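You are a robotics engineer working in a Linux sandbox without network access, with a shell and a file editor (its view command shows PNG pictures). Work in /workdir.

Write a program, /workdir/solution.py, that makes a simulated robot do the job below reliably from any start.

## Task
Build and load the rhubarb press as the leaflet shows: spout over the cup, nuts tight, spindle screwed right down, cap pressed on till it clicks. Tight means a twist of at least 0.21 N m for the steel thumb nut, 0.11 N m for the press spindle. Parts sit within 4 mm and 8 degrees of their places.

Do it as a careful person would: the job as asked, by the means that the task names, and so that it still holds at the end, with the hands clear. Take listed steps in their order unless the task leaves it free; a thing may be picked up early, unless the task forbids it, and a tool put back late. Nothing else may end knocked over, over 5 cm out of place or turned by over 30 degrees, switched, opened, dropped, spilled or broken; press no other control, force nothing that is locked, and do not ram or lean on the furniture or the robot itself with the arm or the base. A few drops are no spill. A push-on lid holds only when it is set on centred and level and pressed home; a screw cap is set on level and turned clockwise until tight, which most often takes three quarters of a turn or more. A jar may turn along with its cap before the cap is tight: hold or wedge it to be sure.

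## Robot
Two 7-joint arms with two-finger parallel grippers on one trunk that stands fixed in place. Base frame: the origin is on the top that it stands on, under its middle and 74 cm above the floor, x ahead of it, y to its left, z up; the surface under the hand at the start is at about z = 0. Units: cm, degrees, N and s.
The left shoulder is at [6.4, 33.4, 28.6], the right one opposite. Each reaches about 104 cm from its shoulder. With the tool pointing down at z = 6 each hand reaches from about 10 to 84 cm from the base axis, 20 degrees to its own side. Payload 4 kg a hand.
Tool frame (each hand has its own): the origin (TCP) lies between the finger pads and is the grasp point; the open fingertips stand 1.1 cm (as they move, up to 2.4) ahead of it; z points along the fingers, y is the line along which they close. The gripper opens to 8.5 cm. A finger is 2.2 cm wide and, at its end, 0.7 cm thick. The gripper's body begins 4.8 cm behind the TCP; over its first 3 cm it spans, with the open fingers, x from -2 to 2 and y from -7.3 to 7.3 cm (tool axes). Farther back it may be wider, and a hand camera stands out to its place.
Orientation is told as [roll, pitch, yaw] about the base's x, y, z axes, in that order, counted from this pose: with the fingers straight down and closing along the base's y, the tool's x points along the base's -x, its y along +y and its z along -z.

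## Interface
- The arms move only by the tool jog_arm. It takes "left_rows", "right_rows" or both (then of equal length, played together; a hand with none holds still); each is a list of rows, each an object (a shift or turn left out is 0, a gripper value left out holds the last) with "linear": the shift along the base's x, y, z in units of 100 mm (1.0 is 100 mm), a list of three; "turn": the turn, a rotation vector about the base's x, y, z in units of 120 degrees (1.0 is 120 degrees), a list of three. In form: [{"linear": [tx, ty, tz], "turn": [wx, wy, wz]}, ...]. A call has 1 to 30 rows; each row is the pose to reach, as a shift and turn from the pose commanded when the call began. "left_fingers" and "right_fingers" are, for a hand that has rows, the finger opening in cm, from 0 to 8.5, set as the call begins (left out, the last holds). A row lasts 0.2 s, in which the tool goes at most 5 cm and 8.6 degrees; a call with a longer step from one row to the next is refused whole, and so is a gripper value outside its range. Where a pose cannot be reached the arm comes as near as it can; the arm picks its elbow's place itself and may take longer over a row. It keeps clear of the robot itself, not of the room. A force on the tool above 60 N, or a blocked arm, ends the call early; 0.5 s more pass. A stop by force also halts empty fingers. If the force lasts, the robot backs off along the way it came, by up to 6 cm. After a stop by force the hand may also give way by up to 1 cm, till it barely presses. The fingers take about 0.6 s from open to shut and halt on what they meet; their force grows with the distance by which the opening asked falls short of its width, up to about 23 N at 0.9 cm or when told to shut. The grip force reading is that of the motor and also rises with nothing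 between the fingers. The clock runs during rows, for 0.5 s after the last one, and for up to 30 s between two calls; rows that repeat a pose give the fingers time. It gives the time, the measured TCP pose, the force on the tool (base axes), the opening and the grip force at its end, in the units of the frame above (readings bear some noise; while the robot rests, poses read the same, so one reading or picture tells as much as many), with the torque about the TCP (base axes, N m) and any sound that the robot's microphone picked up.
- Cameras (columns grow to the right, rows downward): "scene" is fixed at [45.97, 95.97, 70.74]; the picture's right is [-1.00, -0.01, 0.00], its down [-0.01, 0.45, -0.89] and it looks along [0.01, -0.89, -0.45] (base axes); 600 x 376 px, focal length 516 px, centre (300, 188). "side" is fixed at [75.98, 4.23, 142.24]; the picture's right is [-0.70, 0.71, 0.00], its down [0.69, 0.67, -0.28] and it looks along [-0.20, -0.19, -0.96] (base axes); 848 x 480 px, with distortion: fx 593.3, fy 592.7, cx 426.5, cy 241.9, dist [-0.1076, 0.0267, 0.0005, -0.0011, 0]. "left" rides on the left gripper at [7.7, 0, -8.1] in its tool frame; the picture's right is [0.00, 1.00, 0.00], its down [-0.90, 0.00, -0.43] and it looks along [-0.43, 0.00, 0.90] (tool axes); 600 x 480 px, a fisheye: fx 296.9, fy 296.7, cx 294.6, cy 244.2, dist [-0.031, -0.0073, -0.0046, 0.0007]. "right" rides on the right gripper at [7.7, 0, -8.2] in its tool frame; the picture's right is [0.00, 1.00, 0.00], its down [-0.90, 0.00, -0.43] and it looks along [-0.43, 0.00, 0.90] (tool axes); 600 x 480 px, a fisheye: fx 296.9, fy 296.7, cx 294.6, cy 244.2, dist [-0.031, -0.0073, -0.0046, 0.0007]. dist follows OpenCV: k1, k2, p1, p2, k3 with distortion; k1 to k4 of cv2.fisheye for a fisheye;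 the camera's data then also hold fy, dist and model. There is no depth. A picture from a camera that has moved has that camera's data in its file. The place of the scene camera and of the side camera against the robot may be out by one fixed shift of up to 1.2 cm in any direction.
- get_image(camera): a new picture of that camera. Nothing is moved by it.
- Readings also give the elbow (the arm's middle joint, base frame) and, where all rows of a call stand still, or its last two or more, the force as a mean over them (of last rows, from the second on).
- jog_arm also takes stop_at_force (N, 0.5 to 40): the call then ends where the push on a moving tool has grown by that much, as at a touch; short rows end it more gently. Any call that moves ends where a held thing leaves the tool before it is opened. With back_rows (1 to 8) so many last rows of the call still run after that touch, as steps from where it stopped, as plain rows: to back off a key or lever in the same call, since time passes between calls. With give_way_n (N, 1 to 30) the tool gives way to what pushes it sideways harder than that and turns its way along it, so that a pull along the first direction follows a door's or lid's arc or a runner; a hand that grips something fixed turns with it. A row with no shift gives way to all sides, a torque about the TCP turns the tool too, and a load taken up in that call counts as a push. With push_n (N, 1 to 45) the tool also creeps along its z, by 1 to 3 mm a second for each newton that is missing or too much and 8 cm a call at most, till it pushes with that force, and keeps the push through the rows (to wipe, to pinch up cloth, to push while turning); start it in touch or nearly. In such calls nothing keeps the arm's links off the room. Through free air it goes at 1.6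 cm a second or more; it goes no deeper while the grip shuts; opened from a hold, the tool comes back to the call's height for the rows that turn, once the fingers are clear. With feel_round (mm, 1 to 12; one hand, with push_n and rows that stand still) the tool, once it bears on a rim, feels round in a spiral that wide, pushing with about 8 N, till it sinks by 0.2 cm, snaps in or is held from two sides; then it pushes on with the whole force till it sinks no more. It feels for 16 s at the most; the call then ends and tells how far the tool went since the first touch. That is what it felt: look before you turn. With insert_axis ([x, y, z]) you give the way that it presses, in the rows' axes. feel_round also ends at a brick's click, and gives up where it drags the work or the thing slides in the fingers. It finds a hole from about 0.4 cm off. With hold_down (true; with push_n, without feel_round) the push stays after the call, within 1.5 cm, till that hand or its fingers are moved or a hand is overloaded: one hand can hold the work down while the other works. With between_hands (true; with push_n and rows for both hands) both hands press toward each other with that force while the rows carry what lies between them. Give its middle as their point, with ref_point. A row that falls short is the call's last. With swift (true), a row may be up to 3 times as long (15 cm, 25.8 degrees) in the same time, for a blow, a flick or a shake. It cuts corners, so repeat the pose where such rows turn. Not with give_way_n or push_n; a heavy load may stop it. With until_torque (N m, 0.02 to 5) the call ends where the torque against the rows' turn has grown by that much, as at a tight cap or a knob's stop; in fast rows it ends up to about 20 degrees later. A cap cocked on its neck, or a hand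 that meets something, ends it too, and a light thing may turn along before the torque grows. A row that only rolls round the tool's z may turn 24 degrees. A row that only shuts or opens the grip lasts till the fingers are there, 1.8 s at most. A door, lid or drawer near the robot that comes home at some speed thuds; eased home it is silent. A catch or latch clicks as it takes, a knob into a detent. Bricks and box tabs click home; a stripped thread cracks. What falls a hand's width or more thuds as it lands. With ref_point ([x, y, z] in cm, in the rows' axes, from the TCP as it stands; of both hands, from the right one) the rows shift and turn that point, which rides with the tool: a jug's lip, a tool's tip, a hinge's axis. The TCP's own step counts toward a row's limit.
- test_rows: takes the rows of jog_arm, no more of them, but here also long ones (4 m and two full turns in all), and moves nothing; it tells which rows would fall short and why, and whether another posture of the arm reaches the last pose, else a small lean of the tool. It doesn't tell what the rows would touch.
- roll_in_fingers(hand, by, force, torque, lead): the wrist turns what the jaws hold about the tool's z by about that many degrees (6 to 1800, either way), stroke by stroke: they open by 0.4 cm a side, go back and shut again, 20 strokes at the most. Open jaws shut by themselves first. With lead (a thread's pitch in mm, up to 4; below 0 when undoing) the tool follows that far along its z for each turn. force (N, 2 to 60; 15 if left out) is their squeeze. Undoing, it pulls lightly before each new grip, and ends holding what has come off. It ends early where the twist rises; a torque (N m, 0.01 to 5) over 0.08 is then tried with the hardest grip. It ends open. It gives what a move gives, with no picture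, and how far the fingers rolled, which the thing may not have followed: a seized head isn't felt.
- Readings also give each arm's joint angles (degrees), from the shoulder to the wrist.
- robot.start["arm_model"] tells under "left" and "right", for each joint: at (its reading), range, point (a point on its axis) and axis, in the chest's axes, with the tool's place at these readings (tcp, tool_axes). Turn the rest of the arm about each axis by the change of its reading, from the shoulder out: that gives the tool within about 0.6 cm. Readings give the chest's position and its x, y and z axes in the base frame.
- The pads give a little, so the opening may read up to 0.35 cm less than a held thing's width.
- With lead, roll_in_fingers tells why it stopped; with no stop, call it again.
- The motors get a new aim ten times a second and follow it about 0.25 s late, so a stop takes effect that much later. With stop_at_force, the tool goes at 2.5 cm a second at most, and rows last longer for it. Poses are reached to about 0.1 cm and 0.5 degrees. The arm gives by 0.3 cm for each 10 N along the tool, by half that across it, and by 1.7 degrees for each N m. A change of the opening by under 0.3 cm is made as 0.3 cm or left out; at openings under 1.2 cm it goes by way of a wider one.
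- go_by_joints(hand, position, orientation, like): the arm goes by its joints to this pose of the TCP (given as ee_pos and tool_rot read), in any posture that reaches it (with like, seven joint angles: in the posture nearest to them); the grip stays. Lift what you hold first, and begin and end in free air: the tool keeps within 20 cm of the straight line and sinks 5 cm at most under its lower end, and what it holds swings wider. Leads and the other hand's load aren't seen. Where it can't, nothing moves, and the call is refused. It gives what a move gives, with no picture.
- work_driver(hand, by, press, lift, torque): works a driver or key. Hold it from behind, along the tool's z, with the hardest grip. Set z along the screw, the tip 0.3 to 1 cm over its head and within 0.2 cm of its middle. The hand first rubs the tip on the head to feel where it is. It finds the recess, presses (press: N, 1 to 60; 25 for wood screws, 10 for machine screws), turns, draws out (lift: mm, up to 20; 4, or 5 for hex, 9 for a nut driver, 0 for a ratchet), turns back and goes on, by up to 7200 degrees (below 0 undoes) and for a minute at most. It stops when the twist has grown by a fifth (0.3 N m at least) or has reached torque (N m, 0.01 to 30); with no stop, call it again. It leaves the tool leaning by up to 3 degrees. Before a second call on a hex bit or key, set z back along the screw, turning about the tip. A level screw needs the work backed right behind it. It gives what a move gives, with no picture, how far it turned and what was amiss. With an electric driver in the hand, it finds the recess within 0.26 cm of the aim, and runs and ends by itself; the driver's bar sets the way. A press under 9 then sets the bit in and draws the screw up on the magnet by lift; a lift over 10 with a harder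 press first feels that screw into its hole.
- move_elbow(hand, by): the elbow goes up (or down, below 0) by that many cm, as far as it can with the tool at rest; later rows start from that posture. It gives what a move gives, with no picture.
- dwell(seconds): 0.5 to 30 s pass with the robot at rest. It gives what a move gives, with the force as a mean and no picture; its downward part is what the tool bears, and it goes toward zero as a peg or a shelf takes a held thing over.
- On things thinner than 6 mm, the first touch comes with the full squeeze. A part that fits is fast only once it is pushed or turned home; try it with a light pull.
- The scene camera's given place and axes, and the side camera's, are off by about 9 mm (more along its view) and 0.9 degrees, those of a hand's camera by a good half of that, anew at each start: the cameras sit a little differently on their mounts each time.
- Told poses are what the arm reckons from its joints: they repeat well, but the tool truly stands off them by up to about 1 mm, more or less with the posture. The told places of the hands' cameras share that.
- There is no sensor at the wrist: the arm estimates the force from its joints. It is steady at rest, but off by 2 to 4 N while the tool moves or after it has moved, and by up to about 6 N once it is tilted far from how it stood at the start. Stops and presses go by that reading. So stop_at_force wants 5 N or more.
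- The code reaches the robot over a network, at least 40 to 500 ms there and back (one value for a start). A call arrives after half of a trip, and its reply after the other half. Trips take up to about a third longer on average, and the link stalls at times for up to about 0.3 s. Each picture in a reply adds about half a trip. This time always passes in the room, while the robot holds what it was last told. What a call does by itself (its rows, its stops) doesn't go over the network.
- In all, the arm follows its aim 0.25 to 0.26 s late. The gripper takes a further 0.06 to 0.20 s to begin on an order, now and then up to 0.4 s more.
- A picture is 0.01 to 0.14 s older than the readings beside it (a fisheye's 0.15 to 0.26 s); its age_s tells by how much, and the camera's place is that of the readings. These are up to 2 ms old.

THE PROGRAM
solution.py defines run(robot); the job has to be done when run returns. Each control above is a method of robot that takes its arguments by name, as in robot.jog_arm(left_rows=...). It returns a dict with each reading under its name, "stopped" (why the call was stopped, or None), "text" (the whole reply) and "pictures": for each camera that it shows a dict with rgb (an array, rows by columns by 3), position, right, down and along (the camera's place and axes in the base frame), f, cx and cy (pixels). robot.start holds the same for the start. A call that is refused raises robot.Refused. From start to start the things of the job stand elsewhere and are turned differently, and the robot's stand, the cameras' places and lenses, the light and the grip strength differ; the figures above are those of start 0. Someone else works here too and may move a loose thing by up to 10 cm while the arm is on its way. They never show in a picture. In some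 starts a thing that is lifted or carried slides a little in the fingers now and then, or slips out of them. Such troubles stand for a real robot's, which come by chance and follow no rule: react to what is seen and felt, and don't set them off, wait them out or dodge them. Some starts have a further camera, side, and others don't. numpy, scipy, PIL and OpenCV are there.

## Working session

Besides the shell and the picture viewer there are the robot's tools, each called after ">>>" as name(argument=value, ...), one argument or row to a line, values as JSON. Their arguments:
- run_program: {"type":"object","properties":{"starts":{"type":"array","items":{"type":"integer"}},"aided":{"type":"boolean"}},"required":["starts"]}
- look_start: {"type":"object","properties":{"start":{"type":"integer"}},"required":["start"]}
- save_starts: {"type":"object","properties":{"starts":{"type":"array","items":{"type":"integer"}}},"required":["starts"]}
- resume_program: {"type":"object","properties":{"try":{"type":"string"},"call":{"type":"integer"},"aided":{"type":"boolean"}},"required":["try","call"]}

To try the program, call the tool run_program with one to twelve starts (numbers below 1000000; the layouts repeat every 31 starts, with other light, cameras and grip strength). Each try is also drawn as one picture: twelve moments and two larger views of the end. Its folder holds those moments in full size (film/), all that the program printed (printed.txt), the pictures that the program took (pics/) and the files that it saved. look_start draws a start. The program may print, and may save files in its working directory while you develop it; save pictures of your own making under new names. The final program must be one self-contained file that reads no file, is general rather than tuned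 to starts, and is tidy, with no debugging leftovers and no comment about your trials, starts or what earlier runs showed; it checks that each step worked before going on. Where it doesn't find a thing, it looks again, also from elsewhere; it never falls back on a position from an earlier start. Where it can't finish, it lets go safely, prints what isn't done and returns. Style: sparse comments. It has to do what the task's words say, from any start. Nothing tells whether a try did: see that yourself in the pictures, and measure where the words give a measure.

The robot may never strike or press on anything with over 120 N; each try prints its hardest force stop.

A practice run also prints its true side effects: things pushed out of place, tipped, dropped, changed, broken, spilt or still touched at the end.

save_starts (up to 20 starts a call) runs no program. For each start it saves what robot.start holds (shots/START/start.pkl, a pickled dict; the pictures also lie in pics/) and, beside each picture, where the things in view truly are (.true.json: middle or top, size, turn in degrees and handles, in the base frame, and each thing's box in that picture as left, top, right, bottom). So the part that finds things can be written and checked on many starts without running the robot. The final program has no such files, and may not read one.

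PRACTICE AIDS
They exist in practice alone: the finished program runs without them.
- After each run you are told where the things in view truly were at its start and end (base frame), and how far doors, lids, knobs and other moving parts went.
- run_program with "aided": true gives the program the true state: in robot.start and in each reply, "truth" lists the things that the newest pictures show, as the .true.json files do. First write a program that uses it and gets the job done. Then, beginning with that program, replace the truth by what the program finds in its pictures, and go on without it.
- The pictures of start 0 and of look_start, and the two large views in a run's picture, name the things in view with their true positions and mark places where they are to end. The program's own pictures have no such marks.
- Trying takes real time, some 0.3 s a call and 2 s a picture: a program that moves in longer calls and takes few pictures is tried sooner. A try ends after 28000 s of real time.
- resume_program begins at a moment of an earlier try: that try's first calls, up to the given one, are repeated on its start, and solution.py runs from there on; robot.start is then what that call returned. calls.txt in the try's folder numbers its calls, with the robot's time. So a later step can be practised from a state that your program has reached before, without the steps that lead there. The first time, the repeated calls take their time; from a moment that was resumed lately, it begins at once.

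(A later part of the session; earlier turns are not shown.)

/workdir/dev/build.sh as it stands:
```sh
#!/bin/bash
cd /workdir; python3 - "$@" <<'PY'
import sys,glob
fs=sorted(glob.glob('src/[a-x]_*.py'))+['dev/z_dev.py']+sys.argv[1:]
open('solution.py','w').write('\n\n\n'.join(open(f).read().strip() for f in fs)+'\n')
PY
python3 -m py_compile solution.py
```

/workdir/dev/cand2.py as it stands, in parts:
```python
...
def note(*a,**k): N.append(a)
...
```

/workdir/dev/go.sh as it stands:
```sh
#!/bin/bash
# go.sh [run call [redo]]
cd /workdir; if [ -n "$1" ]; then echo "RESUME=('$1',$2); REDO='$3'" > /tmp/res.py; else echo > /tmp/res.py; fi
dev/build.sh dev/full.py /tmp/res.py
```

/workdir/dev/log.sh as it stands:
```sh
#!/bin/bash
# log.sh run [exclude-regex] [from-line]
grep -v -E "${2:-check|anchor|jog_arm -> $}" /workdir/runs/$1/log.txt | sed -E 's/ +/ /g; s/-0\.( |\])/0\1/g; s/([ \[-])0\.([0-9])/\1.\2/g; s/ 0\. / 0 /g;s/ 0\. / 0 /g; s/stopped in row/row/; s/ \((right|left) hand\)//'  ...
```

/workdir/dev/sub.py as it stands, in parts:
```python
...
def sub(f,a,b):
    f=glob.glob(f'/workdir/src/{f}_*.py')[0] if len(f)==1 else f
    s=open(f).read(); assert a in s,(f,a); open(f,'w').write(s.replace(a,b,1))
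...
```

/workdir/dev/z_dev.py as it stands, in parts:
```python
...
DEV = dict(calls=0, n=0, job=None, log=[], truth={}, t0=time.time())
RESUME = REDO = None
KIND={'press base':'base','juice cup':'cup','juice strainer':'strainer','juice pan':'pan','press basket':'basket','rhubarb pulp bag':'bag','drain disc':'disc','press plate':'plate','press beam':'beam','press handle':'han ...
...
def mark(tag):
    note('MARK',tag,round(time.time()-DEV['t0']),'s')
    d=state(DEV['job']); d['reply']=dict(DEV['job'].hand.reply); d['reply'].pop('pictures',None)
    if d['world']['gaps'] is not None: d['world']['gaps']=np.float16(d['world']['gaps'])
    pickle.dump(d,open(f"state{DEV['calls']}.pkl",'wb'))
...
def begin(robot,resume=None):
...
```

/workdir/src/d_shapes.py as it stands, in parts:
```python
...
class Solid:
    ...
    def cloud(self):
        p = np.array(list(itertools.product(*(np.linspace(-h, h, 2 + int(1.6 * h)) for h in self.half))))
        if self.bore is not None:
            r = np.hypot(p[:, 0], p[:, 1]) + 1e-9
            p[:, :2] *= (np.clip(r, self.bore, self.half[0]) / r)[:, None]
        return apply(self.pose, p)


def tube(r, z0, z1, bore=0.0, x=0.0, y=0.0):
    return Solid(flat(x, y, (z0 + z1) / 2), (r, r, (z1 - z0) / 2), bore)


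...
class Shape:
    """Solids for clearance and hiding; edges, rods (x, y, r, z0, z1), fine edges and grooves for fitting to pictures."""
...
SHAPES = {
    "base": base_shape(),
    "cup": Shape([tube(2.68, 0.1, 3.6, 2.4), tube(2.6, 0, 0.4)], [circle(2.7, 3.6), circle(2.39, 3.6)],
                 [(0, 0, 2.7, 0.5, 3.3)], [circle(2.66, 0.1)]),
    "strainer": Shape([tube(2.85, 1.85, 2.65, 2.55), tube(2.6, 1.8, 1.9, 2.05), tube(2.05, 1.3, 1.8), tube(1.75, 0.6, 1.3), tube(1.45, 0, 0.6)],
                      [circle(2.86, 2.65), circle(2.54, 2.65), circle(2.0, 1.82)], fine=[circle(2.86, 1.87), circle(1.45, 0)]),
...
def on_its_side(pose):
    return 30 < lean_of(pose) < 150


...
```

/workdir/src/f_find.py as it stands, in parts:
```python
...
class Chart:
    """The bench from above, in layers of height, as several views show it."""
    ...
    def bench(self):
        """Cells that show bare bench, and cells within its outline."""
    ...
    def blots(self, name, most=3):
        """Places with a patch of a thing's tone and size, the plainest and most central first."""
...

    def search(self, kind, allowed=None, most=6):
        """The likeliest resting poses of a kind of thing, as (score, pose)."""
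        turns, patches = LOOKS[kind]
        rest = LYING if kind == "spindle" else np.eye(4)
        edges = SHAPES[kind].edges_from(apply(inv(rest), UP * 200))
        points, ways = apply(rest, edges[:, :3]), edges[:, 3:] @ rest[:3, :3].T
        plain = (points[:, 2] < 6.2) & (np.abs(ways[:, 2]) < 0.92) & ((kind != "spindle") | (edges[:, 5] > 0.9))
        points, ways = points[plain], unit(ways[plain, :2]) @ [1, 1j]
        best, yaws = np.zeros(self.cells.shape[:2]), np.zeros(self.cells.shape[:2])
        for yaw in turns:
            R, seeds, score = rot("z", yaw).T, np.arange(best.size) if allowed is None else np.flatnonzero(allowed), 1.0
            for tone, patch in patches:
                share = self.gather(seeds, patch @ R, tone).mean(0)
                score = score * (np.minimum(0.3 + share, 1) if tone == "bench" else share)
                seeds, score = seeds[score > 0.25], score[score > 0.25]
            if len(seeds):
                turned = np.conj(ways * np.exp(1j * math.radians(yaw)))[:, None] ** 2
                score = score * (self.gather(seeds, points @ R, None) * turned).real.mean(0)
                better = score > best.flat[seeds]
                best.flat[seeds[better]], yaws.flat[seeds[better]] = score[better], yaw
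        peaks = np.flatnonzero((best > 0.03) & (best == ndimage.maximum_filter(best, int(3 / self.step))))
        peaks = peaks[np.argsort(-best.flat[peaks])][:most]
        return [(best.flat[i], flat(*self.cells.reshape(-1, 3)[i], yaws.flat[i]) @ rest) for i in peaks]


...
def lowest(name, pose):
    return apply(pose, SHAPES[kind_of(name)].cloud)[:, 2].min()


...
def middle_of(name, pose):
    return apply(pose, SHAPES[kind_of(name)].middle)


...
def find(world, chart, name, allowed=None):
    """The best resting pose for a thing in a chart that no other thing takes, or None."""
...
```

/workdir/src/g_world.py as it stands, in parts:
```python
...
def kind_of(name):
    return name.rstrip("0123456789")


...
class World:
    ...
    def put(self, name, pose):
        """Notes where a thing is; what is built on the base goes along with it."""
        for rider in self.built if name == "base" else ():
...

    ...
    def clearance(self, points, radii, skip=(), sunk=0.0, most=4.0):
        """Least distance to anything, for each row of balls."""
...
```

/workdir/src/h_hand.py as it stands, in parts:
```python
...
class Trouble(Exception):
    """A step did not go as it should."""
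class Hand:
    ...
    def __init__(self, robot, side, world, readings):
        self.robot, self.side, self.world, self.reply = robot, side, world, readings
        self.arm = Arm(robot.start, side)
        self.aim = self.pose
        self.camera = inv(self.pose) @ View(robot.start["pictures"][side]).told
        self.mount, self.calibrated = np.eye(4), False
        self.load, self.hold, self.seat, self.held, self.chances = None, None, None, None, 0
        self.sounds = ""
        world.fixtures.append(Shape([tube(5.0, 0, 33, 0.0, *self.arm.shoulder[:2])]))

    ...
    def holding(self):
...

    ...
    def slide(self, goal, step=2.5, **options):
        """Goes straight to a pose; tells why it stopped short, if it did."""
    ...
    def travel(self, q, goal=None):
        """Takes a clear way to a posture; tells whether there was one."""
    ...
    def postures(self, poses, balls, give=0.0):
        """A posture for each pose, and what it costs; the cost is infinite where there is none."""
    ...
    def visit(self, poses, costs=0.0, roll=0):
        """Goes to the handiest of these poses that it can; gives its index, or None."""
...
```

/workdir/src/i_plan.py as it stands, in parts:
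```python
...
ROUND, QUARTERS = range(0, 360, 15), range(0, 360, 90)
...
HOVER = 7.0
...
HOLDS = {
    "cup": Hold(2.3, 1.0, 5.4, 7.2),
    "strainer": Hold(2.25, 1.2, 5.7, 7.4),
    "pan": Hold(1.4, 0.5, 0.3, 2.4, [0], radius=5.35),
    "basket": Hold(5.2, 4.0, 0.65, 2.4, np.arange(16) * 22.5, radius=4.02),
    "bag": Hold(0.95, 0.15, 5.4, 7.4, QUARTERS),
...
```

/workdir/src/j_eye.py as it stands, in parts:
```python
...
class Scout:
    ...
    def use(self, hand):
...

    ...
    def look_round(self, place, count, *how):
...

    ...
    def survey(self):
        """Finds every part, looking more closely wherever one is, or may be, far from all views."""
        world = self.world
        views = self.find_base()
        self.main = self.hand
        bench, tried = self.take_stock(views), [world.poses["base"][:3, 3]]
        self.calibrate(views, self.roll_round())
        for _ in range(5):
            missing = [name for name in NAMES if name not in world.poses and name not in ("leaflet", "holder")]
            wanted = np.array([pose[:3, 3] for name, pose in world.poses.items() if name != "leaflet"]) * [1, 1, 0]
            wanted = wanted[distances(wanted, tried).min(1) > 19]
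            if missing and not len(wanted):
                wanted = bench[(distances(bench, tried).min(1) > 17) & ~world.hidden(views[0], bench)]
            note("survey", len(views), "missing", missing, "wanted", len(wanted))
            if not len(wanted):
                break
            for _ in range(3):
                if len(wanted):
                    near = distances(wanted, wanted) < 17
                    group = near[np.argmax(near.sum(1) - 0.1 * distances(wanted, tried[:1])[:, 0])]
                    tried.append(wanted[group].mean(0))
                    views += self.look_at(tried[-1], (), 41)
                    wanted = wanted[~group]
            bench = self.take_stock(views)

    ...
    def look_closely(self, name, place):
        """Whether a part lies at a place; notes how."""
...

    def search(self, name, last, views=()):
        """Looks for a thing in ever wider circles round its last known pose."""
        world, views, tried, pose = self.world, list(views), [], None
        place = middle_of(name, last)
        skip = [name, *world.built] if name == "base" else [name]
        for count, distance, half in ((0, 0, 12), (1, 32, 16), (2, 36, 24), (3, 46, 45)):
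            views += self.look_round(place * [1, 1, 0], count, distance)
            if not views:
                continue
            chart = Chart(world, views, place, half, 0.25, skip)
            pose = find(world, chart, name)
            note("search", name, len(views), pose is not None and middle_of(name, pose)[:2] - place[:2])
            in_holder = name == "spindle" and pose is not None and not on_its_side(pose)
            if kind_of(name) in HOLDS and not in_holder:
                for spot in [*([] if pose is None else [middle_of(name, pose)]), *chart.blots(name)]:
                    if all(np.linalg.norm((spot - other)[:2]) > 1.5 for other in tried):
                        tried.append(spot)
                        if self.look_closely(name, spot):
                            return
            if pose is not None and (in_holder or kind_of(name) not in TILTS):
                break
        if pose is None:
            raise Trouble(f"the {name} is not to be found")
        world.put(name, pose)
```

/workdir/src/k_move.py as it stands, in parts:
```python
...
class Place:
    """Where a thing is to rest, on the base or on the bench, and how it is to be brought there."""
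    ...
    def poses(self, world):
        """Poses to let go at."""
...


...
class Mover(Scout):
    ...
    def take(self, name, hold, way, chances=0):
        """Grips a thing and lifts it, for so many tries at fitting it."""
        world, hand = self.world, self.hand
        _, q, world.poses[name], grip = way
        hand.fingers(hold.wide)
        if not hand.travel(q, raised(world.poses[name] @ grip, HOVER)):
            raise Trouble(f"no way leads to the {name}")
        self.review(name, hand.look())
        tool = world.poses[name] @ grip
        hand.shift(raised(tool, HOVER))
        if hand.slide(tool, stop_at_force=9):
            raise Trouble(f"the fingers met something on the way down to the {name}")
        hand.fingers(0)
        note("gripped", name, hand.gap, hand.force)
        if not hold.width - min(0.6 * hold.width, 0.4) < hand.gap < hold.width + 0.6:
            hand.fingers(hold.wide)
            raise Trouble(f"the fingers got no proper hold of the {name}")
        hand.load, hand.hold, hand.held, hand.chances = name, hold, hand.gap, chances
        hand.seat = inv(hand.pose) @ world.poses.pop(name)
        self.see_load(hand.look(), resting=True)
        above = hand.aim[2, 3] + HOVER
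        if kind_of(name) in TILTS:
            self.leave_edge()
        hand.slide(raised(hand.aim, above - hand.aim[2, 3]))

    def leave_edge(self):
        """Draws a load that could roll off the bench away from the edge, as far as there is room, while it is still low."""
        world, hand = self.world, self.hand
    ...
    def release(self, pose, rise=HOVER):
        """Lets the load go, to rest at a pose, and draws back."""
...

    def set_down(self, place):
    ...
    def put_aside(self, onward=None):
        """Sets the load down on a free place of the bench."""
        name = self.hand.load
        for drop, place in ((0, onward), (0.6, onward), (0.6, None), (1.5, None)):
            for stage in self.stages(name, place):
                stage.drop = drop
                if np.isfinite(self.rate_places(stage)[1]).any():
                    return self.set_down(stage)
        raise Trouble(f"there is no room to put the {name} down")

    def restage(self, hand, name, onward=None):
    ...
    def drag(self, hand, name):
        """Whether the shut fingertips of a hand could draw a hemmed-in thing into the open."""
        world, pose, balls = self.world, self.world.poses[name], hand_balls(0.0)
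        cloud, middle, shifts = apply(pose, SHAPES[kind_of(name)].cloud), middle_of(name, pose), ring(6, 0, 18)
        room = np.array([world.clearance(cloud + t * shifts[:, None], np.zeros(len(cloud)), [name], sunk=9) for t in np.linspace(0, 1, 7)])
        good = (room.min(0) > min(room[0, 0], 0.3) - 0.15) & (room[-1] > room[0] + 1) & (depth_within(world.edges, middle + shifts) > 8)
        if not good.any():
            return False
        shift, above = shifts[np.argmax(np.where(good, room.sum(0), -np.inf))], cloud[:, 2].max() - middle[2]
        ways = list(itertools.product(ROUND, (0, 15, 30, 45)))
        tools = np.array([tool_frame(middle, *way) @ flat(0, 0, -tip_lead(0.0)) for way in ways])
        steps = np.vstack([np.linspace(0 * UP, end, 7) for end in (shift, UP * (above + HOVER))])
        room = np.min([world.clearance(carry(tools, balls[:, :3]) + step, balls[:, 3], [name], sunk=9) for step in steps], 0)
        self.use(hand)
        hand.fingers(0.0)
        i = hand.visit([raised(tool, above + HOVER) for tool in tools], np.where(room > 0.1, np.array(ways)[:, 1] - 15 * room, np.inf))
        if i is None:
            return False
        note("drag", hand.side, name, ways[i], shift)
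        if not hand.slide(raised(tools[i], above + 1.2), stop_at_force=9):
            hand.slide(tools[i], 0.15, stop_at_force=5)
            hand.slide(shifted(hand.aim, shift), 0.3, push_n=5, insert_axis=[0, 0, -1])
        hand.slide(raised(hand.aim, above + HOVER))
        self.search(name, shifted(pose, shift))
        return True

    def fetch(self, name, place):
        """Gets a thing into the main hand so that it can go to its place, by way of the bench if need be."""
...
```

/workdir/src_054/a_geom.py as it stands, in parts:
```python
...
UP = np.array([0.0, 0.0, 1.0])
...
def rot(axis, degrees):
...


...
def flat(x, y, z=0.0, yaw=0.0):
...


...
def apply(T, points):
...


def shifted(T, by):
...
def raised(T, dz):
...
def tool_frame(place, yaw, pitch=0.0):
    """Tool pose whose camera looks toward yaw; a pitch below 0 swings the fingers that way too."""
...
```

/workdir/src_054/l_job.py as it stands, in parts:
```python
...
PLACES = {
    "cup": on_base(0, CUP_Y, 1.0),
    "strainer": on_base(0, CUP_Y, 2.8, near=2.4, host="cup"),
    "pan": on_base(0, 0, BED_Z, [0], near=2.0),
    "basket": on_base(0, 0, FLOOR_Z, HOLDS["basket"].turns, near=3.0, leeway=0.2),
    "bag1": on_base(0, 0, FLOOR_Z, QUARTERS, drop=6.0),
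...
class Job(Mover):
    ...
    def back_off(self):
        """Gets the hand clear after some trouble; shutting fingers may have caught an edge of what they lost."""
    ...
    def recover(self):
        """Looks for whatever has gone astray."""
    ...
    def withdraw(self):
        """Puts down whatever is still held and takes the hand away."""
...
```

```bash
cd /workdir && cat src/b_arm.py && sed -n '/^def likeliest_rest/,$p' src/f_find.py | head -90
```

```text
# ---------------------------------------------------------------- arm model

class Arm:
    """Kinematics of one arm, for many postures at a time."""

    def __init__(self, start, side):
        model = start["arm_model"][side]
        chest = frame(start["chest position"], np.array(start["chest axes"]).T)
        self.at = np.array(model["at"])
        self.low, self.high = np.array(model["range"]).T
        self.low[1] = -20  # the elbow stays near the shoulder till the walls are known
        self.points = apply(chest, model["point"])
        self.axes = unit(np.array(model["axis"]) @ chest[:3, :3].T)
        self.tool = chest @ frame(model["tcp"], Rotation.from_matrix(np.array(model["tool_axes"]).T).as_matrix())
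        self.cross = np.array([np.cross(np.eye(3), a) for a in self.axes])
        tool, points, axes = (v[0] for v in self.chain(np.zeros((1, 7))))
        self.sign = np.sign([axes[i, 1 if i % 2 else 2] for i in range(7)])
        self.straight = tool[:3, :3]
        self.shoulder = np.array([*points[0, :2], points[1, 2]])
        self.upper, self.fore = points[3, 2] - points[1, 2], points[5, 2] - points[3, 2]
        self.wrist = tool[2, 3] - points[5, 2]

    def chain(self, q):
        """Tool frames, and the points and axes of the joints."""
        a = np.radians(np.atleast_2d(q) - self.at)
        n = len(a)
        R, t = np.tile(np.eye(3), (n, 1, 1)), np.zeros((n, 3))
        points, axes = np.empty((n, 7, 3)), np.empty((n, 7, 3))
        for i, K in enumerate(self.cross):
            points[:, i], axes[:, i] = R @ self.points[i] + t, R @ self.axes[i]
            R = R @ (np.eye(3) + np.sin(a[:, i, None, None]) * K + (1 - np.cos(a[:, i, None, None])) * (K @ K))
            t = points[:, i] - R @ self.points[i]
        T = np.tile(np.eye(4), (n, 1, 1))
        T[:, :3, :3], T[:, :3, 3] = R, t
        return T @ self.tool, points, axes

    def refine(self, q, goals, free=np.ones(7), rounds=8):
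        """Postures near q that reach the goals, and which of them do."""
        q = np.array(q, float)
        for _ in range(rounds + 1):
            T, points, axes = self.chain(q)
            turn = Rotation.from_matrix(goals[:, :3, :3] @ T[:, :3, :3].transpose(0, 2, 1)).as_rotvec()
            error = np.hstack([goals[:, :3, 3] - T[:, :3, 3], 30 * turn])
            miss = np.linalg.norm(error, axis=1)
            if miss.max() < 0.02:
                break
            J = np.concatenate([np.cross(axes, T[:, None, :3, 3] - points), 30 * axes], 2) * free[:, None]
            step = J @ np.linalg.solve(J.transpose(0, 2, 1) @ J + 0.3 * np.eye(6), error[..., None])
            q += np.clip(np.degrees(step[..., 0]), -20, 20)
        return q, miss < 0.1

    def solve(self, goals, swivel=0.0):
        """Elbow-up postures with the third joint at swivel, and how far they keep from their limits."""
        goals = np.asarray(goals).reshape(-1, 4, 4)
        w = goals[:, :3, 3] - self.wrist * goals[:, :3, 2] - self.shoulder
        bend = np.arccos(np.clip(((w ** 2).sum(1) - self.upper ** 2 - self.fore ** 2) / (2 * self.upper * self.fore), -1, 1))
        s = math.radians(swivel)
        a, b, c = self.fore * np.sin(bend) * math.cos(s), self.fore * np.sin(bend) * math.sin(s), self.upper + self.fore * np.cos(bend)
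        lift = np.arccos(np.clip(w[:, 2] / np.hypot(a, c), -1, 1)) - np.arctan2(a, c)
        swing = np.arctan2(w[:, 1], w[:, 0]) - np.arctan2(b, a * np.cos(lift) + c * np.sin(lift))
        forearm = Rotation.from_euler("ZYZ", np.c_[swing, lift, np.full(len(w), s)]) * Rotation.from_euler("Y", bend[:, None])
        M = forearm.as_matrix().transpose(0, 2, 1) @ goals[:, :3, :3] @ self.straight.T
        roll = np.arctan2(M[:, 1, 2], M[:, 0, 2])
        roll = np.where(np.abs(roll) > math.pi / 2, roll - np.copysign(math.pi, roll), roll)
        M = Rotation.from_euler("Z", -roll[:, None]).as_matrix() @ M
        q = np.degrees(np.c_[swing, lift, np.full(len(w), s), bend, roll,
                             np.arctan2(M[:, 0, 2], M[:, 2, 2]), np.arctan2(M[:, 1, 0], M[:, 1, 1])]) * self.sign
        q, ok = self.refine(q, goals, np.array([1, 1, 0, 1, 1, 1, 1.0]))
        q = wrap(q)
        return q, np.where(ok, self.slack(q), -1.0)

    def cramped(self, q, roll):
        """By how much the wrist lacks the room to roll so far either way."""
        return np.maximum(roll - np.minimum(q[..., 6] - self.low[6], self.high[6] - q[..., 6]), 0)

    def slack(self, q):
        """Least room to a joint limit or to a straight wrist, where jogs go astray, as a share of the room wanted."""
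        wanted = np.array([10, 8, 10, 2.5, 10, 4, 12.0])
        room = np.minimum(q - self.low, self.high - q)
        room[..., 3] = np.minimum(self.high[3] - q[..., 3], (q[..., 3] - 12) / 4)
        room[..., 5] = np.minimum(room[..., 5], (np.abs(q[..., 5]) - 4) / 4)
        return (room / wanted).min(-1)


def likeliest_rest(world, name, spot, views):
    """How a thing lies at about this spot, on the bench or on something else, or None if it doesn't."""
    kind = kind_of(name)
    shape, offsets = SHAPES[kind], [(0, 0, 0), *ring(0.35 * SHAPES[kind].reach, 0, 5)]

    def rated(start, loose):
        pose, fit = fit_resting(world, name, start, views, (12, 8, 5, 3, 2, 1.5), loose)
        share = tone_share(world, views, name, apply(pose, 0.85 * shape.cloud + 0.15 * shape.middle), tone_of(name))
        return min(fit.evidence, share * fit.evidence) - 500 * (loose and not lies_firm(world, name, pose)), pose, fit.support

    def likeliest(starts, loose=False):
        return max((rated(start, loose) for start in starts), key=lambda found: found[0])

    def lying(rest, places, step):
        yaws = range(0, 360, 15 * step) if on_its_side(rest) else LOOKS[kind][0][::step * step]
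        return [flat(*place[:2], 0, yaw) @ rest for place in places for yaw in yaws]

    rests = [resting(kind, tilt) for tilt in TILTS.get(kind, [0])]
    rough = likeliest(start for rest in rests for start in lying(rest, spot + offsets, 2))
    level = [likeliest(lying(rest, [apply(rough[1], UP * shape.middle[2])], 1)) for rest in rests]
    starts = []
    for _, pose, _ in level:
        centred = shifted(pose, (spot - middle_of(name, pose)) * [1, 1, 0])
        starts += leaning(name, pose) + leaning(name, centred) + [shifted(centred, offset + UP * dz) for offset in offsets for dz in (0.9, 1.8, 2.7)]
    free = likeliest(starts, loose=True)[1]
    faces = [free @ frame(shape.middle) @ frame(axes=rot("y", flip)) @ frame(-shape.middle) for flip in ((0, 180) if kind in TILTS else [0])]
    free = likeliest((shifted(face, offset) for face in faces for offset in [0, 0.6 * UP, -0.6 * UP, *ring(0.6, 0.3, 4)]), loose=True)
    merit, pose, support = max([rough, *level], key=lambda found: found[0])
    note("rests", name, support, [round(f[0]) for f in level], "free", free[2], round(free[0]), lean_of(free[1]), lowest(name, free[1]), middle_of(name, free[1]))
    if free[0] > max(1.3 * merit, 0) + 10:
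        merit, pose, support = free
        if kind in TILTS:
            pose = frame(pose[:3, 3], rot("z", heading(pose[:3, 2])) @ rot("y", lean_of(pose)))
    if kind == "cap" and hole_shows(reversed_cap(pose), views) > hole_shows(pose, views):
        pose = fit_resting(world, name, reversed_cap(pose), views)[0]
    return pose if merit > 10 * len(views) and support > 0.42 and not crowded(world, name, pose, alike=True) else None


def calibrate(world, views, camera, mount, rolled=()):
    """The hand camera's true seat, and the base's pose if it shows, from views of the base and of the fingers.

    The rolled views differ by the last joint alone, so they share the arm's error."""
    base, shape = world.poses["base"], SHAPES["base"]
    hidden = functools.partial(world.hidden, skip=["base"])
    sights = []
    for view in views:
        sight = Sight(view, shape, lambda x, v=view: inv(v.pose) @ base @ twist(x), hidden)
        sight.match(np.zeros(6), 1)
        if sight.share > 0.3:
            fit = Fit([sight], [1, 1, 0.6, 0.012, 0.012, 0.05], (10, 8, 6, 4, 3, 2, 1.5))
            sights += [sight] if fit.support > 0.5 else []
    for i, sight in enumerate(sights):
        sight.where = lambda x, v=sight.view, i=i: inv(v.told @ mount @ twist(x[:6]) @ twist(x[12 + 6 * i:18 + 6 * i])) @ base @ twist(x[6:12])
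    spread = [0.6] * 3 + [0.008] * 3 + [2, 2, 0, 0, 0, 0.1]
    for sight in sights:
        spread += [0.004, 0.004, 0.004, 0, 0, 0] if sight.view in rolled else [0.05, 0.05, 0.1, 0.001, 0.001, 0.001]
    x = Fit(sights, spread, (30, 10, 4, 2), matched=True).x if sights else np.zeros(12)
    still = copy.copy(views[-1])
    still.light = np.mean([v.light for v in views if v.gap == still.gap], 0)
    fingers = Sight(still, finger_shape(still.gap), lambda dx: inv(camera @ mount @ twist(x[:6] + dx)))
    starts = [[*d, 0, 0, 0] for d in itertools.product((-0.2, 0, 0.2), (-0.3, -0.15, 0, 0.15, 0.3), (-0.4, 0, 0.4))]
    tries = [Fit([fingers], [1, 1, 1, 0, 0, 0.01], (3, 2, 1.5), start) for start in starts]
    fingers.match(max(tries, key=lambda fit: fit.support).x, 1.5)
    fingers.where = lambda x: inv(camera @ mount @ twist(x[:6]))
    fit = Fit(sights + [fingers], spread, (10, 4, 2, 1.5), x, matched=True)
    return mount @ twist(fit.x[:6]), base @ twist(fit.x[6:12]) if sights else None


NAMES = "leaflet beam pan basket disc plate strainer bag1 bag2 cup holder handle spindle nut1 nut2 cap".split()
LEAST = {"base": 0.04, "basket": 0.1, "spindle": 0.06, "handle": 0.12, "cap": 0.13, "holder": 0.1}


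def tone_of(name):
    return LOOKS[kind_of(name)][1][0][0]


def middle_of(name, pose):
    return apply(pose, SHAPES[kind_of(name)].middle)


def footprint(name, pose):
    return cv2.convexHull(np.float32(apply(pose, SHAPES[kind_of(name)].cloud)[:, :2]))


def crowded(world, name, pose, alike=False):
    """Whether the middle of a thing at this pose lies on another's ground, or with alike on that of one of its own tone."""
    middle = tuple(middle_of(name, pose)[:2])
    others = [other for other in world.poses if other != name and (name != "base" or other not in world.built)]
    return any(cv2.pointPolygonTest(footprint(other, world.poses[other]), middle, True) > -0.3 for other in others
               if not alike or other == "leaflet" or tone_of(other) == tone_of(name))
```

```bash
cd /workdir && cat dev/sub.py && cp -r src /tmp/src_057 && python3 - <<'E'
import sys; sys.path.insert(0,'dev')
from sub import *
s=open('src/j_eye.py').read()
i=s.index('    def search(self')
s=s[:i]+'''    def search(self, name, last, views=()):
        """Looks for a thing in ever wider circles round its last known pose, and at last all over the bench."""
        world, views, tried, guess = self.world, list(views), [], None
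        near, middle = middle_of(name, last), world.poses["base"][:3, 3]
        skip = [name, *world.built] if name == "base" else [name]
        for place, count, distance, half in ((near, 0, 0, 12), (near, 1, 32, 16), (near, 2, 36, 24), (near, 3, 46, 45), (middle, 3, 52, 60)):
            if place is middle and self.hand.load is None:
                self.use(self.main)
            views += self.look_round(place * [1, 1, 0], count, distance)
            if not views:
                continue
            chart = Chart(world, views, place, half, 0.25, skip)
            pose = find(world, chart, name)
            note("search", name, len(views), pose is not None and middle_of(name, pose)[:2] - near[:2])
            if pose is not None and (kind_of(name) not in HOLDS or name == "spindle" and not on_its_side(pose)):
                return world.put(name, pose)
            guess = pose if guess is None else guess
            for spot in [*([] if pose is None else [middle_of(name, pose)]), *(chart.blots(name) if kind_of(name) in HOLDS else [])]:
                if all(np.linalg.norm((spot - other)[:2]) > 1.5 for other in tried):
                    tried.append(spot)
                    if self.look_closely(name, spot):
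                        return
        if guess is None:
            raise Trouble(f"the {name} is not to be found")
        world.put(name, guess)
'''
open('src/j_eye.py','w').write(s)
sub('h','''        self.load, self.hold, self.seat, self.held, self.chances = None, None, None, None, 0
''','''        self.load, self.hold, self.seat, self.held, self.lifted_to, self.chances = None, None, None, None, None, 0
''')
sub('k','''        hand.slide(raised(hand.aim, above - hand.aim[2, 3]))

    def leave_edge''','''        hand.slide(raised(hand.aim, above - hand.aim[2, 3]))
        hand.lifted_to = hand.joints

    def leave_edge''')
sub('k','''hand.load, hand.hold, hand.held, hand.chances = name, hold, hand.gap, chances
''','''hand.load, hand.hold, hand.held, hand.lifted_to, hand.chances = name, hold, hand.gap, q, chances
''')
sub('k','''        raise Trouble(f"there is no room to put the {name} down")
''','''        self.put_back()

    def put_back(self):
        """Lowers the load till it bears on something, where it was lifted if a way leads there, and lets go."""
        hand = self.hand
        hand.travel(hand.lifted_to)
        hand.slide(raised(hand.aim, -lowest(hand.load, hand.aim @ hand.seat) - 0.3), 0.25, stop_at_force=6)
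        self.release(hand.pose @ hand.seat)
''')
sub('l','''        for _ in range(3):
            try:
                self.back_off()
                if self.hand.holding():
                    self.put_aside()
''','''        for let_go in (self.put_aside, self.put_aside, self.put_back):
            try:
                self.back_off()
                if self.hand.holding():
                    let_go()
''')
E
grep -n "def lowest" -A3 src/*.py; grep -n "def blots" -A22 src/f_find.py; grep -n "^def find" -A32 src/f_find.py; grep -n 'del world.poses\|poses.pop\|del self.world.poses' src/*.py
```

```text
import glob
def sub(f,a,b):
    f=glob.glob(f'/workdir/src/{f}_*.py')[0] if len(f)==1 else f
    s=open(f).read(); assert a in s,(f,a); open(f,'w').write(s.replace(a,b,1))
def subr(f,a,z,b):
    "replace from marker a up to (not including) marker z"
    f=glob.glob(f'/workdir/src/{f}_*.py')[0] if len(f)==1 else f
    s=open(f).read(); i=s.index(a); j=len(s) if z is None else s.index(z,i+1); open(f,'w').write(s[:i]+b+s[j:])
src/f_find.py:162:def lowest(name, pose):
src/f_find.py-163-    return apply(pose, SHAPES[kind_of(name)].cloud)[:, 2].min()
src/f_find.py-164-
src/f_find.py-165-
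92:    def blots(self, name, most=3):
93-        """Places with a patch of a thing's tone and size, the plainest and most central first."""
94-        size, cells = SHAPES[kind_of(name)].reach, self.cells.reshape(-1, 3)
95-        layer = np.maximum(self.layer(min(round(size) / 2, 2), tone_of(name)).reshape(self.cells.shape[:2]) - 0.3, 0)
96-        score = ndimage.gaussian_filter(layer, 0.45 * size / self.step) - ndimage.gaussian_filter(layer, 1.2 * size / self.step)
97-        peaks = np.flatnonzero((score > 0.04) & (score == ndimage.maximum_filter(score, int(2 * size / self.step))))
98-        merit = score.flat[peaks] * np.exp(-np.linalg.norm(cells[peaks] - cells.mean(0), axis=1) / 20)
99-        return [spot for spot in cells[peaks[np.argsort(-merit)]] if not crowded(self.world, name, frame(spot), alike=True)][:most]
100-
101-    def search(self, kind, allowed=None, most=6):
102-        """The likeliest resting poses of a kind of thing, as (score, pose)."""
103-        turns, patches = LOOKS[kind]
104-        rest = LYING if kind == "spindle" else np.eye(4)
105-        edges = SHAPES[kind].edges_from(apply(inv(rest), UP * 200))
106-        points, ways = apply(rest, edges[:, :3]), edges[:, 3:] @ rest[:3, :3].T
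107-        plain = (points[:, 2] < 6.2) & (np.abs(ways[:, 2]) < 0.92) & ((kind != "spindle") | (edges[:, 5] > 0.9))
108-        points, ways = points[plain], unit(ways[plain, :2]) @ [1, 1j]
109-        best, yaws = np.zeros(self.cells.shape[:2]), np.zeros(self.cells.shape[:2])
110-        for yaw in turns:
111-            R, seeds, score = rot("z", yaw).T, np.arange(best.size) if allowed is None else np.flatnonzero(allowed), 1.0
112-            for tone, patch in patches:
113-                share = self.gather(seeds, patch @ R, tone).mean(0)
114-                score = score * (np.minimum(0.3 + share, 1) if tone == "bench" else share)
278:def find(world, chart, name, allowed=None):
279-    """The best resting pose for a thing in a chart that no other thing takes, or None."""
280-    kind, found = kind_of(name), []
281-    if kind == "spindle" and "holder" in world.poses:
282-        upright = world.poses["holder"] @ flat(0, 0, 0.4)
283-        pose, fit = fit_resting(world, name, upright, chart.views, (3, 2, 1.5))
284-        if tone_share(world, chart.views, name, apply(upright, ring(1.1, 5.5)), "brass") > 0.4:
285-            return pose
286-    for score, pose in chart.search(kind, allowed):
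287-        if score > LEAST.get(kind, 0.2) and not crowded(world, name, pose):
288-            poses = [pose @ inv(LYING) @ resting(kind, tilt) for tilt in TILTS[kind]] if kind == "spindle" else [pose]
289-            pose, fit = max((fit_resting(world, name, pose, chart.views) for pose in poses), key=lambda f: f[1].support - lean_of(f[0]) / 250)
290-            if fit.support > 0.35 and score * fit.support > LEAST.get(kind, 0.2) and not (kind == "nut" and is_brass(world, chart.views, name, pose)):
291-                found.append((score * fit.support, pose))
292-    return max(found, key=lambda f: f[0])[1] if found else None
293-
294-
295-def tone_share(world, views, name, points, tone):
296-    """How much of what the views show of these points has that tone."""
297-    shares = []
298-    for view in views:
299-        pixels = view.project(points)
300-        seen = view.inside(pixels) & ~world.hidden(view, points, [name])
301-        shares += list(likeness(view.sample(pixels, view.tones), tone)[seen])
302-    return sum(shares) / (len(shares) + 0.5)
303-
304-
305-def is_brass(world, views, name, pose):
306-    """A glare can make a brass nut look white, but not from every side."""
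307-    return any(tone_share(world, [v], name, apply(pose, ring(r, 1.6)), "brass") > 0.2 for v in views for r in (0.9, 1.45))
308-
309-
310-def red_places(world, views):
src/j_eye.py:145:        del world.poses[name]
src/k_move.py:95:        hand.seat = inv(hand.pose) @ world.poses.pop(name)
src/l_job.py:203:        self.astray[name] = self.world.poses.pop(name)
src/l_job.py:248:            del world.poses[name]
```

```bash
cd /workdir && cat > dev/dragt.py <<'E'
def true_of(job,name):
    m=middle_of(name,job.world.poses[name])
    ts=[t for t in DEV['truth'] if KIND.get(t['name'])==kind_of(name)]
    if not ts: return 'unseen'
    t=min(ts,key=lambda t:np.linalg.norm(np.array(t['centre'])-m))
    return f"true {t['centre']} t{t['tilt']} err {np.array(t['centre'])-m}"
@guarded
def run(robot):
    job=begin(robot,RESUME); job.survey(); mark('survey'); W=job.world
    for name,at in (('nut1',(10.5,0)),('cap',(-10,0)),('disc',(0,-12))):
        job.setbacks=0
        try:
            job.fetch(name,PLACES[name]); B=W.poses['base']; sh=SHAPES[kind_of(name)]
            ds=np.array([apply(B,np.r_[np.array(at)*k,0]) for k in np.arange(.5,2,.02)])
            room=np.array([W.clearance((sh.cloud+d)[None],np.zeros(len(sh.cloud)),[name],sunk=9)[0] for d in ds])
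            d=ds[np.argmax(room>.5)]; note('SPOT',name,d,room.max())
            job.set_down(Place(flat(*d[:2]),ROUND,on_base=False,drop=.2)); job.search(name,W.poses[name]); note('BEFORE',true_of(job,name))
            note('DRAG',job.drag(job.main,name),true_of(job,name))
        except (Trouble,robot.Refused) as t:
            note('TROUBLE',t); job.recover()
            if job.hand.load: job.put_back()
    job.fetch('handle',PLACES['handle']); job.hand.visit([tool_frame(W.poses['base'][:3,3]+35*UP,y) for y in ROUND]); job.put_back(); job.search('handle',W.poses['handle']); note('BACK',true_of(job,'handle'))
    try: job.search('bag1',flat(110,-90)); note('FAR',true_of(job,'bag1'))
    except Trouble as t: note('TROUBLE',t)
    job.withdraw()
E
dev/build.sh dev/dragt.py
```

```text
(no output)
```

>>> run_program(
  starts=[34,45],
  aided=true,
)

```text
start 34: the simulator could not run this start; take another

start 45: the program ran to its end; ended at 351 s after 149 calls; force stops 0; side effects: none; picture: runs/058_start45/film.png
truly, at the start (base frame, cm): press base middle [41.0, 46.3, 9.2], turned -48.0 degrees; juice cup middle [16.4, 40.0, 1.8], turned 34.0 degrees; juice strainer middle [25.7, 54.6, 1.3], turned -90.0 degrees; juice pan middle [49.0, 65.4, 1.1], turned -143.0 degrees; press basket middle [55.7, 79.2, 2.9], turned -94.0 degrees; rhubarb pulp bag middle [81.1, 58.8, 0.9], turned 171.0 degrees; drain disc middle [66.6, 73.4, 0.5], turned 156.0 degrees; rhubarb pulp bag middle [58.0, 52.1, 0.9], turned 111.0 degrees; press plate middle [69.9, 49.7, 1.4], turned -48.0 degrees; press beam middle [24.8, 8.8, 0.9], turned -60.0 degrees; press handle middle [23.0, 22.6, 0.7], turned -42.0 degrees; steel thumb nut middle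 [31.5, 26.6, 0.8], turned 85.0 degrees; steel thumb nut middle [47.3, 28.6, 0.8], turned -33.0 degrees; press spindle middle [25.8, 38.6, 4.2], turned -136.0 degrees; spindle cap middle [22.5, 34.1, 0.9], turned -80.0 degrees; rhubarb press leaflet middle [62.7, 16.0, 13.3], turned -148.0 degrees
truly, at the end (base frame, cm): press base middle [41.0, 46.3, 9.2], turned -48.0 degrees; juice cup middle [16.4, 40.0, 1.8], turned 34.0 degrees; juice strainer middle [25.7, 54.6, 1.3], turned -90.0 degrees; juice pan middle [49.0, 65.4, 1.1], turned -143.0 degrees; press basket middle [55.7, 79.2, 2.9], turned -94.0 degrees; rhubarb pulp bag middle [81.1, 58.8, 0.9], turned 171.0 degrees; drain disc middle [66.7, 73.3, 0.5], turned 156.0 degrees; rhubarb pulp bag middle [58.0, 52.1, 0.9], turned 111.0 degrees; press plate middle [69.9, 49.7, 1.4], turned -48.0 degrees; press beam middle [24.8, 8.8, 0.9], turned -60.0 degrees; press handle middle [22.9, 22.7, 0.7], turned -42.0 degrees; steel thumb nut middle [31.5, 26.6, 0.8], turned 85.0 degrees; steel thumb nut middle [47.4, 28.7, 0.8], turned -33.0 degrees; press spindle middle [25.8, 38.6, 4.2], turned -136.0 degrees; spindle cap middle [40.8, 21.6, 0.9], turned -109.0 degrees
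```

```bash
cd /workdir && dev/log.sh 058_start45 'check|anchor|jog_arm -> $|survey|calibrated' | head -70; ls runs | tail -3; cat runs/058_start34/*.txt 2>/dev/null | tail -5
```

```text
[38|p11] ways nut1 (5, 0)
[45|p12] gripped nut1 3.00 [-.2 2. 2.1]
[47|p13]#1 seat nut1 .61 [-.03 .05 0 0 -.01 0 ]
[48|p13] SPOT nut1 [51.72 39.65 0 ] 4.00
[48|p13] TROUBLE no way leads to the nut1's place
[51|p13] jog_arm -> row 30: force
[53|p13] ways cap None
[53|p13] stage left cap .90 [40.74 21.58] 48.57 32.00 .00 .00
[60|p14] gripped cap 2.20 [2.4 1. 2.5]
[62|p15]#2 seat cap .45 [ .01 .07 0 0 0 0 ]
[66|p16]#3 load cap .42 -.02 .45 False
[68|p16] jog_arm -> row 10: force
[68|p16] lowered -.01 [1. 1.7 2.7]
[70|p16] ways cap (4, 0)
[77|p17] gripped cap 2.16 [0. .3 1. ]
[79|p18]#4 seat cap .49 [-.03 .04 0 0 0 0 ]
[80|p18] SPOT cap [36.01 57.23 0 ] 4.00
[80|p18] TROUBLE no way leads to the cap's place
[83|p18] jog_arm -> row 30: force
[85|p18] ways disc (14, 10)
[92|p19] gripped disc 5.80 [.9 1.2 .5]
[94|p20]#5 seat disc .63 [-.04 .1 .03 -.02 .06 0 ]
[95|p20] SPOT disc [39.27 44.58 0 ] .19
[95|p20] TROUBLE no way leads to the disc's place
[100|p20] ways handle (23, 20)
[108|p21] gripped handle 2.20 [-.3 2. 1.5]
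[110|p22]#6 seat handle .76 [-.06 .04 0 0 0 -.33]
[114|p22] jog_arm -> row 30: force
[119|p23] search handle 1 [ .04 -.13]
[128|p26] rests handle .70 [57] free .71 61 3.29 .04 [22.92 22.53 .8 ]
[128|p26] BACK true [22.9, 22.7, .7] t0 err [-.02 .12 .05]
[137|p29] search bag1 3 [-51.87 142.12]
[146|p32] rests bag1 .63 [63] free .67 71 3.57 -.14 [58.02 51.95 .88]
[146|p32] FAR true [58.0, 52.1, .9] t0 err [-.03 .12 0 ]
057_start47
057_start54
058_start45
```

```bash
cd /workdir && python3 - <<'E'
s=open('dev/dragt.py').read()
i=s.index("    for name,at in")
s=s[:i]+'''    for name in ('nut1','cap','disc','bag1','handle','plate'):
        job.setbacks=0; m=middle_of(name,W.poses[name]); sh=SHAPES[kind_of(name)]; r=np.linalg.norm(sh.cloud[:,:2],axis=1).max()
        try:
            job.search(name,W.poses[name]); note('BEFORE',name,true_of(job,name))
            for a in range(0,360,60):
                p=m+rot('z',a)@[r+1.4,0,0]; W.fixtures.append(Shape([tube(1.0,0,2,0.0,*p[:2])]))
                try: ok=job.drag(job.main,name)
                finally: W.fixtures.pop()
                if ok: break
            note('DRAG',ok,true_of(job,name))
        except (Trouble,robot.Refused) as t:
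            note('TROUBLE',t); job.recover()
    job.withdraw()
'''
open('dev/dragt.py','w').write(s)
E
dev/build.sh dev/dragt.py
```

```text
(no output)
```

>>> run_program(
  starts=[45],
  aided=true,
)

```text
start 45: the program ran to its end; ended at 631 s after 227 calls; force stops 0; side effects: none; picture: runs/059_start45/film.png
truly, at the start (base frame, cm): press base middle [41.0, 46.3, 9.2], turned -48.0 degrees; juice cup middle [16.4, 40.0, 1.8], turned 34.0 degrees; juice strainer middle [25.7, 54.6, 1.3], turned -90.0 degrees; juice pan middle [49.0, 65.4, 1.1], turned -143.0 degrees; press basket middle [55.7, 79.2, 2.9], turned -94.0 degrees; rhubarb pulp bag middle [81.1, 58.8, 0.9], turned 171.0 degrees; drain disc middle [66.6, 73.4, 0.5], turned 156.0 degrees; rhubarb pulp bag middle [58.0, 52.1, 0.9], turned 111.0 degrees; press plate middle [69.9, 49.7, 1.4], turned -48.0 degrees; press beam middle [24.8, 8.8, 0.9], turned -60.0 degrees; press handle middle [23.0, 22.6, 0.7], turned -42.0 degrees; steel thumb nut middle [31.5, 26.6, 0.8], turned 85.0 degrees; steel thumb nut middle [47.3, 28.6, 0.8], turned -33.0 degrees; press spindle middle [25.8, 38.6, 4.2], turned -136.0 degrees; spindle cap middle [22.5, 34.1, 0.9], turned -80.0 degrees; rhubarb press leaflet middle [62.7, 16.0, 13.3], turned -148.0 degrees
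truly, at the end (base frame, cm): press base middle [41.0, 46.3, 9.2], turned -48.0 degrees; juice cup middle [16.4, 40.0, 1.8], turned 34.0 degrees; juice strainer middle [25.7, 54.6, 1.3], turned -90.0 degrees; juice pan middle [49.0, 65.4, 1.1], turned -143.0 degrees; press basket middle [55.7, 79.2, 2.9], turned -94.0 degrees; rhubarb pulp bag middle [81.1, 58.8, 0.9], turned 171.0 degrees; drain disc middle [62.1, 69.7, 0.5], turned 156.0 degrees; rhubarb pulp bag middle [58.9, 57.1, 0.9], turned 111.0 degrees; press plate middle [59.4, 47.9, 1.4], turned -60.0 degrees; press beam middle [24.8, 8.8, 0.9], turned -60.0 degrees; press handle middle [22.3, 23.8, 0.7], turned -39.0 degrees; steel thumb nut middle [31.5, 26.6, 0.8], turned 85.0 degrees; steel thumb nut middle [41.8, 28.6, 0.8], turned -33.0 degrees; press spindle middle [25.8, 38.6, 4.2], turned -136.0 degrees; spindle cap middle [22.5, 34.1, 0.9], turned -80.0 degrees
```

```bash
cd /workdir && dev/log.sh 059_start45 'check|anchor|jog_arm -> $|survey|calibrated' | head -70
```

```text
[41|p12] search nut1 1 [ .04 -.12]
[51|p15] rests nut1 .66 [80, 20, 7] free .66 80 1.85 .06 [47.38 28.56 .89]
[51|p15] BEFORE nut1 true [47.3, 28.6, .8] t0 err [-.07 .05 0 ]
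[53|p15] drag left nut1 (165, 0) [-6. 0 0.]
[55|p15] jog_arm -> row 10: force
[60|p16] search nut1 1 [ .31 -.03]
[69|p19] rests nut1 .64 [77, 9, -6] free .65 80 3.06 .04 [41.78 28.51 .89]
[69|p19] DRAG True true [41.8, 28.6, .8] t0 err [.04 .06 0 ]
[72|p20] search cap 1 [.01 .11]
[81|p23] rests cap .65 [56, 18, 41] free .63 54 .74 .04 [22.51 34.01 .93]
[81|p23] BEFORE cap true [22.5, 34.1, .9] t0 err [-.01 .08 .03]
[84|p23] drag left cap (270, 30) [-5.64 -2.05 0 ]
[87|p23] jog_arm -> left hand out of reach, approached as far as the arm can: row 3 (row 3: joint 4 at its end (1 is at the shoulder); short by .3 cm and .0 deg
[93|p24] search cap 1 [5.66 2.25]
[102|p27] rests cap .64 [57, 19, 43] free .67 62 3.48 -.00 [22.53 33.98 .93]
[102|p27] DRAG True true [22.5, 34.1, .9] t0 err [-.03 .14 .03]
[105|p28] search disc 1 [.03 .01]
[114|p31] rests disc .80 [434, -16, 84] free .83 459 .69 -.11 [66.58 73.43 .37]
[114|p31] BEFORE disc true [66.6, 73.4, .5] t0 err [ .03 -.03 .05]
[116|p31] drag left disc (150, 15) [-4.6 -3.86 0 ]
[118|p31] jog_arm -> row 11: force
[123|p32] search disc 1 [-.06 .15]
[132|p35] rests disc .80 [435, -16, 84] free .83 462 .65 -.12 [62.01 69.75 .36]
[132|p35] DRAG True true [62.1, 69.7, .5] t0 err [ .08 -.04 .05]
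[135|p36] search bag1 1 [.18 .01]
[144|p39] rests bag1 .59 [55] free .60 60 1.86 -.07 [58.05 52.02 .9 ]
[144|p39] BEFORE bag1 true [58.0, 52.1, .9] t0 err [-.03 .12 0 ]
[146|p39] drag left bag1 (165, 0) [1.04 5.91 0 ]
[148|p39] jog_arm -> row 12: force
[153|p40] search bag1 1 [-.24 -.85]
[162|p43] rests bag1 .63 [63] free .65 68 2.65 -.11 [58.9 57.1 .88]
[162|p43] DRAG True true [58.9, 57.1, .9] t0 err [-.05 .04 0 ]
[167|p44] search handle 1 [-.01 -.08]
[176|p47] rests handle .78 [59] free .83 65 3.04 -.00 [22.92 22.52 .72]
[176|p47] BEFORE handle true [23.0, 22.6, .7] t0 err [.06 .04 .05]
[178|p47] drag left handle (30, 15) [-4.6 3.86 0 ]
[180|p47] jog_arm -> row 9: force
[181|p47] jog_arm -> left hand out of reach, approached as far as the arm can: row 8 (row 8: joint 4 at its end (1 is at the shoulder); short by .2 cm and .0 de
[185|p48] search handle 1 [ 3.92 -2.54]
[194|p51] rests handle .75 [64] free .76 68 2.40 .03 [22.24 23.76 .73]
[194|p51] DRAG True true [22.3, 23.8, .7] t0 err [.06 .01 .05]
[197|p52] search plate 1 [ .12 -.04]
[206|p55] rests plate .62 [81, -4, -2] free .75 122 .63 -.20 [69.87 49.67 1.24]
[206|p55] BEFORE plate true [69.9, 49.7, 1.4] t0 err [.03 .03 .16]
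[208|p55] drag left plate (180, 0) [-5.64 -2.05 0 ]
[215|p56] search plate 1 [-4.92 .2 ]
[224|p59] rests plate .68 [94, 2, -8] free .77 122 .54 -.16 [59.4 47.85 1.27]
[224|p59] DRAG True true [59.4, 47.9, 1.4] t0 err [-.02 .02 0 ]
```

```bash
cd /workdir && python3 - <<'E'
import sys; sys.path.insert(0,'dev')
from sub import *
sub('k','''        i = hand.visit([raised(tool, above + HOVER) for tool in tools], np.where(room > 0.1, np.array(ways)[:, 1] - 15 * room, np.inf))
''','''        cost = np.array(ways)[:, 1] - 15 * room + sum(hand.postures(np.array([shifted(T, t * shift) for T in tools]), balls)[1] for t in (0, 1))
        i = hand.visit([raised(tool, above + HOVER) for tool in tools], np.where(room > 0.1, cost, np.inf))
''')
sub('f','''        merit, pose, support = free
''','''        merit, pose, support = free[0], raised(free[1], max(-lowest(name, free[1]), 0)), free[2]
''')
E
cat dev/dryall.sh; dev/go.sh; time dev/dryall.sh 2>&1 | tail -40
```

```text
#!/bin/bash
cd /workdir; export OMP_NUM_THREADS=1 OPENBLAS_NUM_THREADS=1; (python3 dev/dry.py $(seq 0 2 30) > /tmp/o1 2>&1 & python3 dev/dry.py $(seq 1 2 30) > /tmp/o2 2>&1; wait)
if grep -q Traceback /tmp/o1 /tmp/o2; then tail -qn 6 /tmp/o1 /tmp/o2; else sort -n /tmp/o1 /tmp/o2 | sed 's/TROUBLE //g; s/no hand can get hold of the [a-z0-9]*/NOHOLD/g' | cut -c1-300; fi
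0 r d38 10s | strainer 9-13; handle>r0.7; cap 8-19
1 r d46 8s | cup 6-10; spindle 7-11; cap 14-20
2 r d48 9s | cup 7-14; nut2>r1.05; spindle 13-18; cap 11-18
3 r d53 8s | cup 8-11; strainer 7-12; cap 14-19
4 l d41 12s | strainer 6-14; spindle>l4.8; cap>l0.9
5 r d46 9s | strainer 8-13; cap 12-18
6 r d37 8s | nut1 14-17; spindle 9-15; cap 3-16
7 r d39 13s | cup 8-15; strainer 14-18; nut1 13-17; spindle>r6.8; spindle 9-19; handle>r0.7
8 r d40 12s | beam>r1.0; spindle>r6.8; spindle 14-18; cap 9-19
9 r d51 8s | cup 9-13; strainer 6-11
10 r d46 9s | strainer 9-12; cap 13-18
11 r d43 8s | strainer 11-17; cap 5-17
12 r d31 10s | cup 8-11; nut1 9-12; nut2>r1.05; spindle>r3.85
13 r d46 8s | cup 8-12; cap 6-19
14 l d41 8s | cap>l0.9
15 r d41 8s | nut2>r1.05; nut2 10-17
16 r d46 7s | cup 6-12; cap 6-19
17 r d48 7s | cap 7-20
18 r d43 9s | cup 6-11; strainer 14-18; nut1 6-14; spindle>r6.8; spindle 11-14; cap 13-19
19 r d43 8s | cup 3-10; strainer 4-14; spindle 9-16
20 r d46 11s | cup 7-11; strainer 7-12; spindle>r6.8; cap 15-19
21 r d43 11s | nut1 15-18; nut2>r1.05; spindle>r6.8; spindle 15-19
22 r d44 9s | cup 7-13
23 r d38 9s | strainer 5-8; cap 7-19
24 r d21 7s | cup 9-13; strainer 9-19; nut1>r1.05; nut1 14-18; nut2>r1.05; nut2 8-14
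25 r d43 8s | cup 12-16; strainer 6-11; cap 6-19
26 r d46 8s | cup 9-14; strainer 8-14; cap 5-18
27 r d43 10s | strainer 15-19; nut2 13-20; spindle>r3.85; handle>l0.7; cap 6-17
28 r d36 12s | strainer 10-14; beam>l1.0; nut2>r1.05; cap 14-18
29 r d42 7s | cup 7-13; strainer 2-7; cap 4-17
30 r d54 8s | strainer 11-18; cap 6-19
real	2m30.251s
user	4m37.629s
sys	0m0.621s
```

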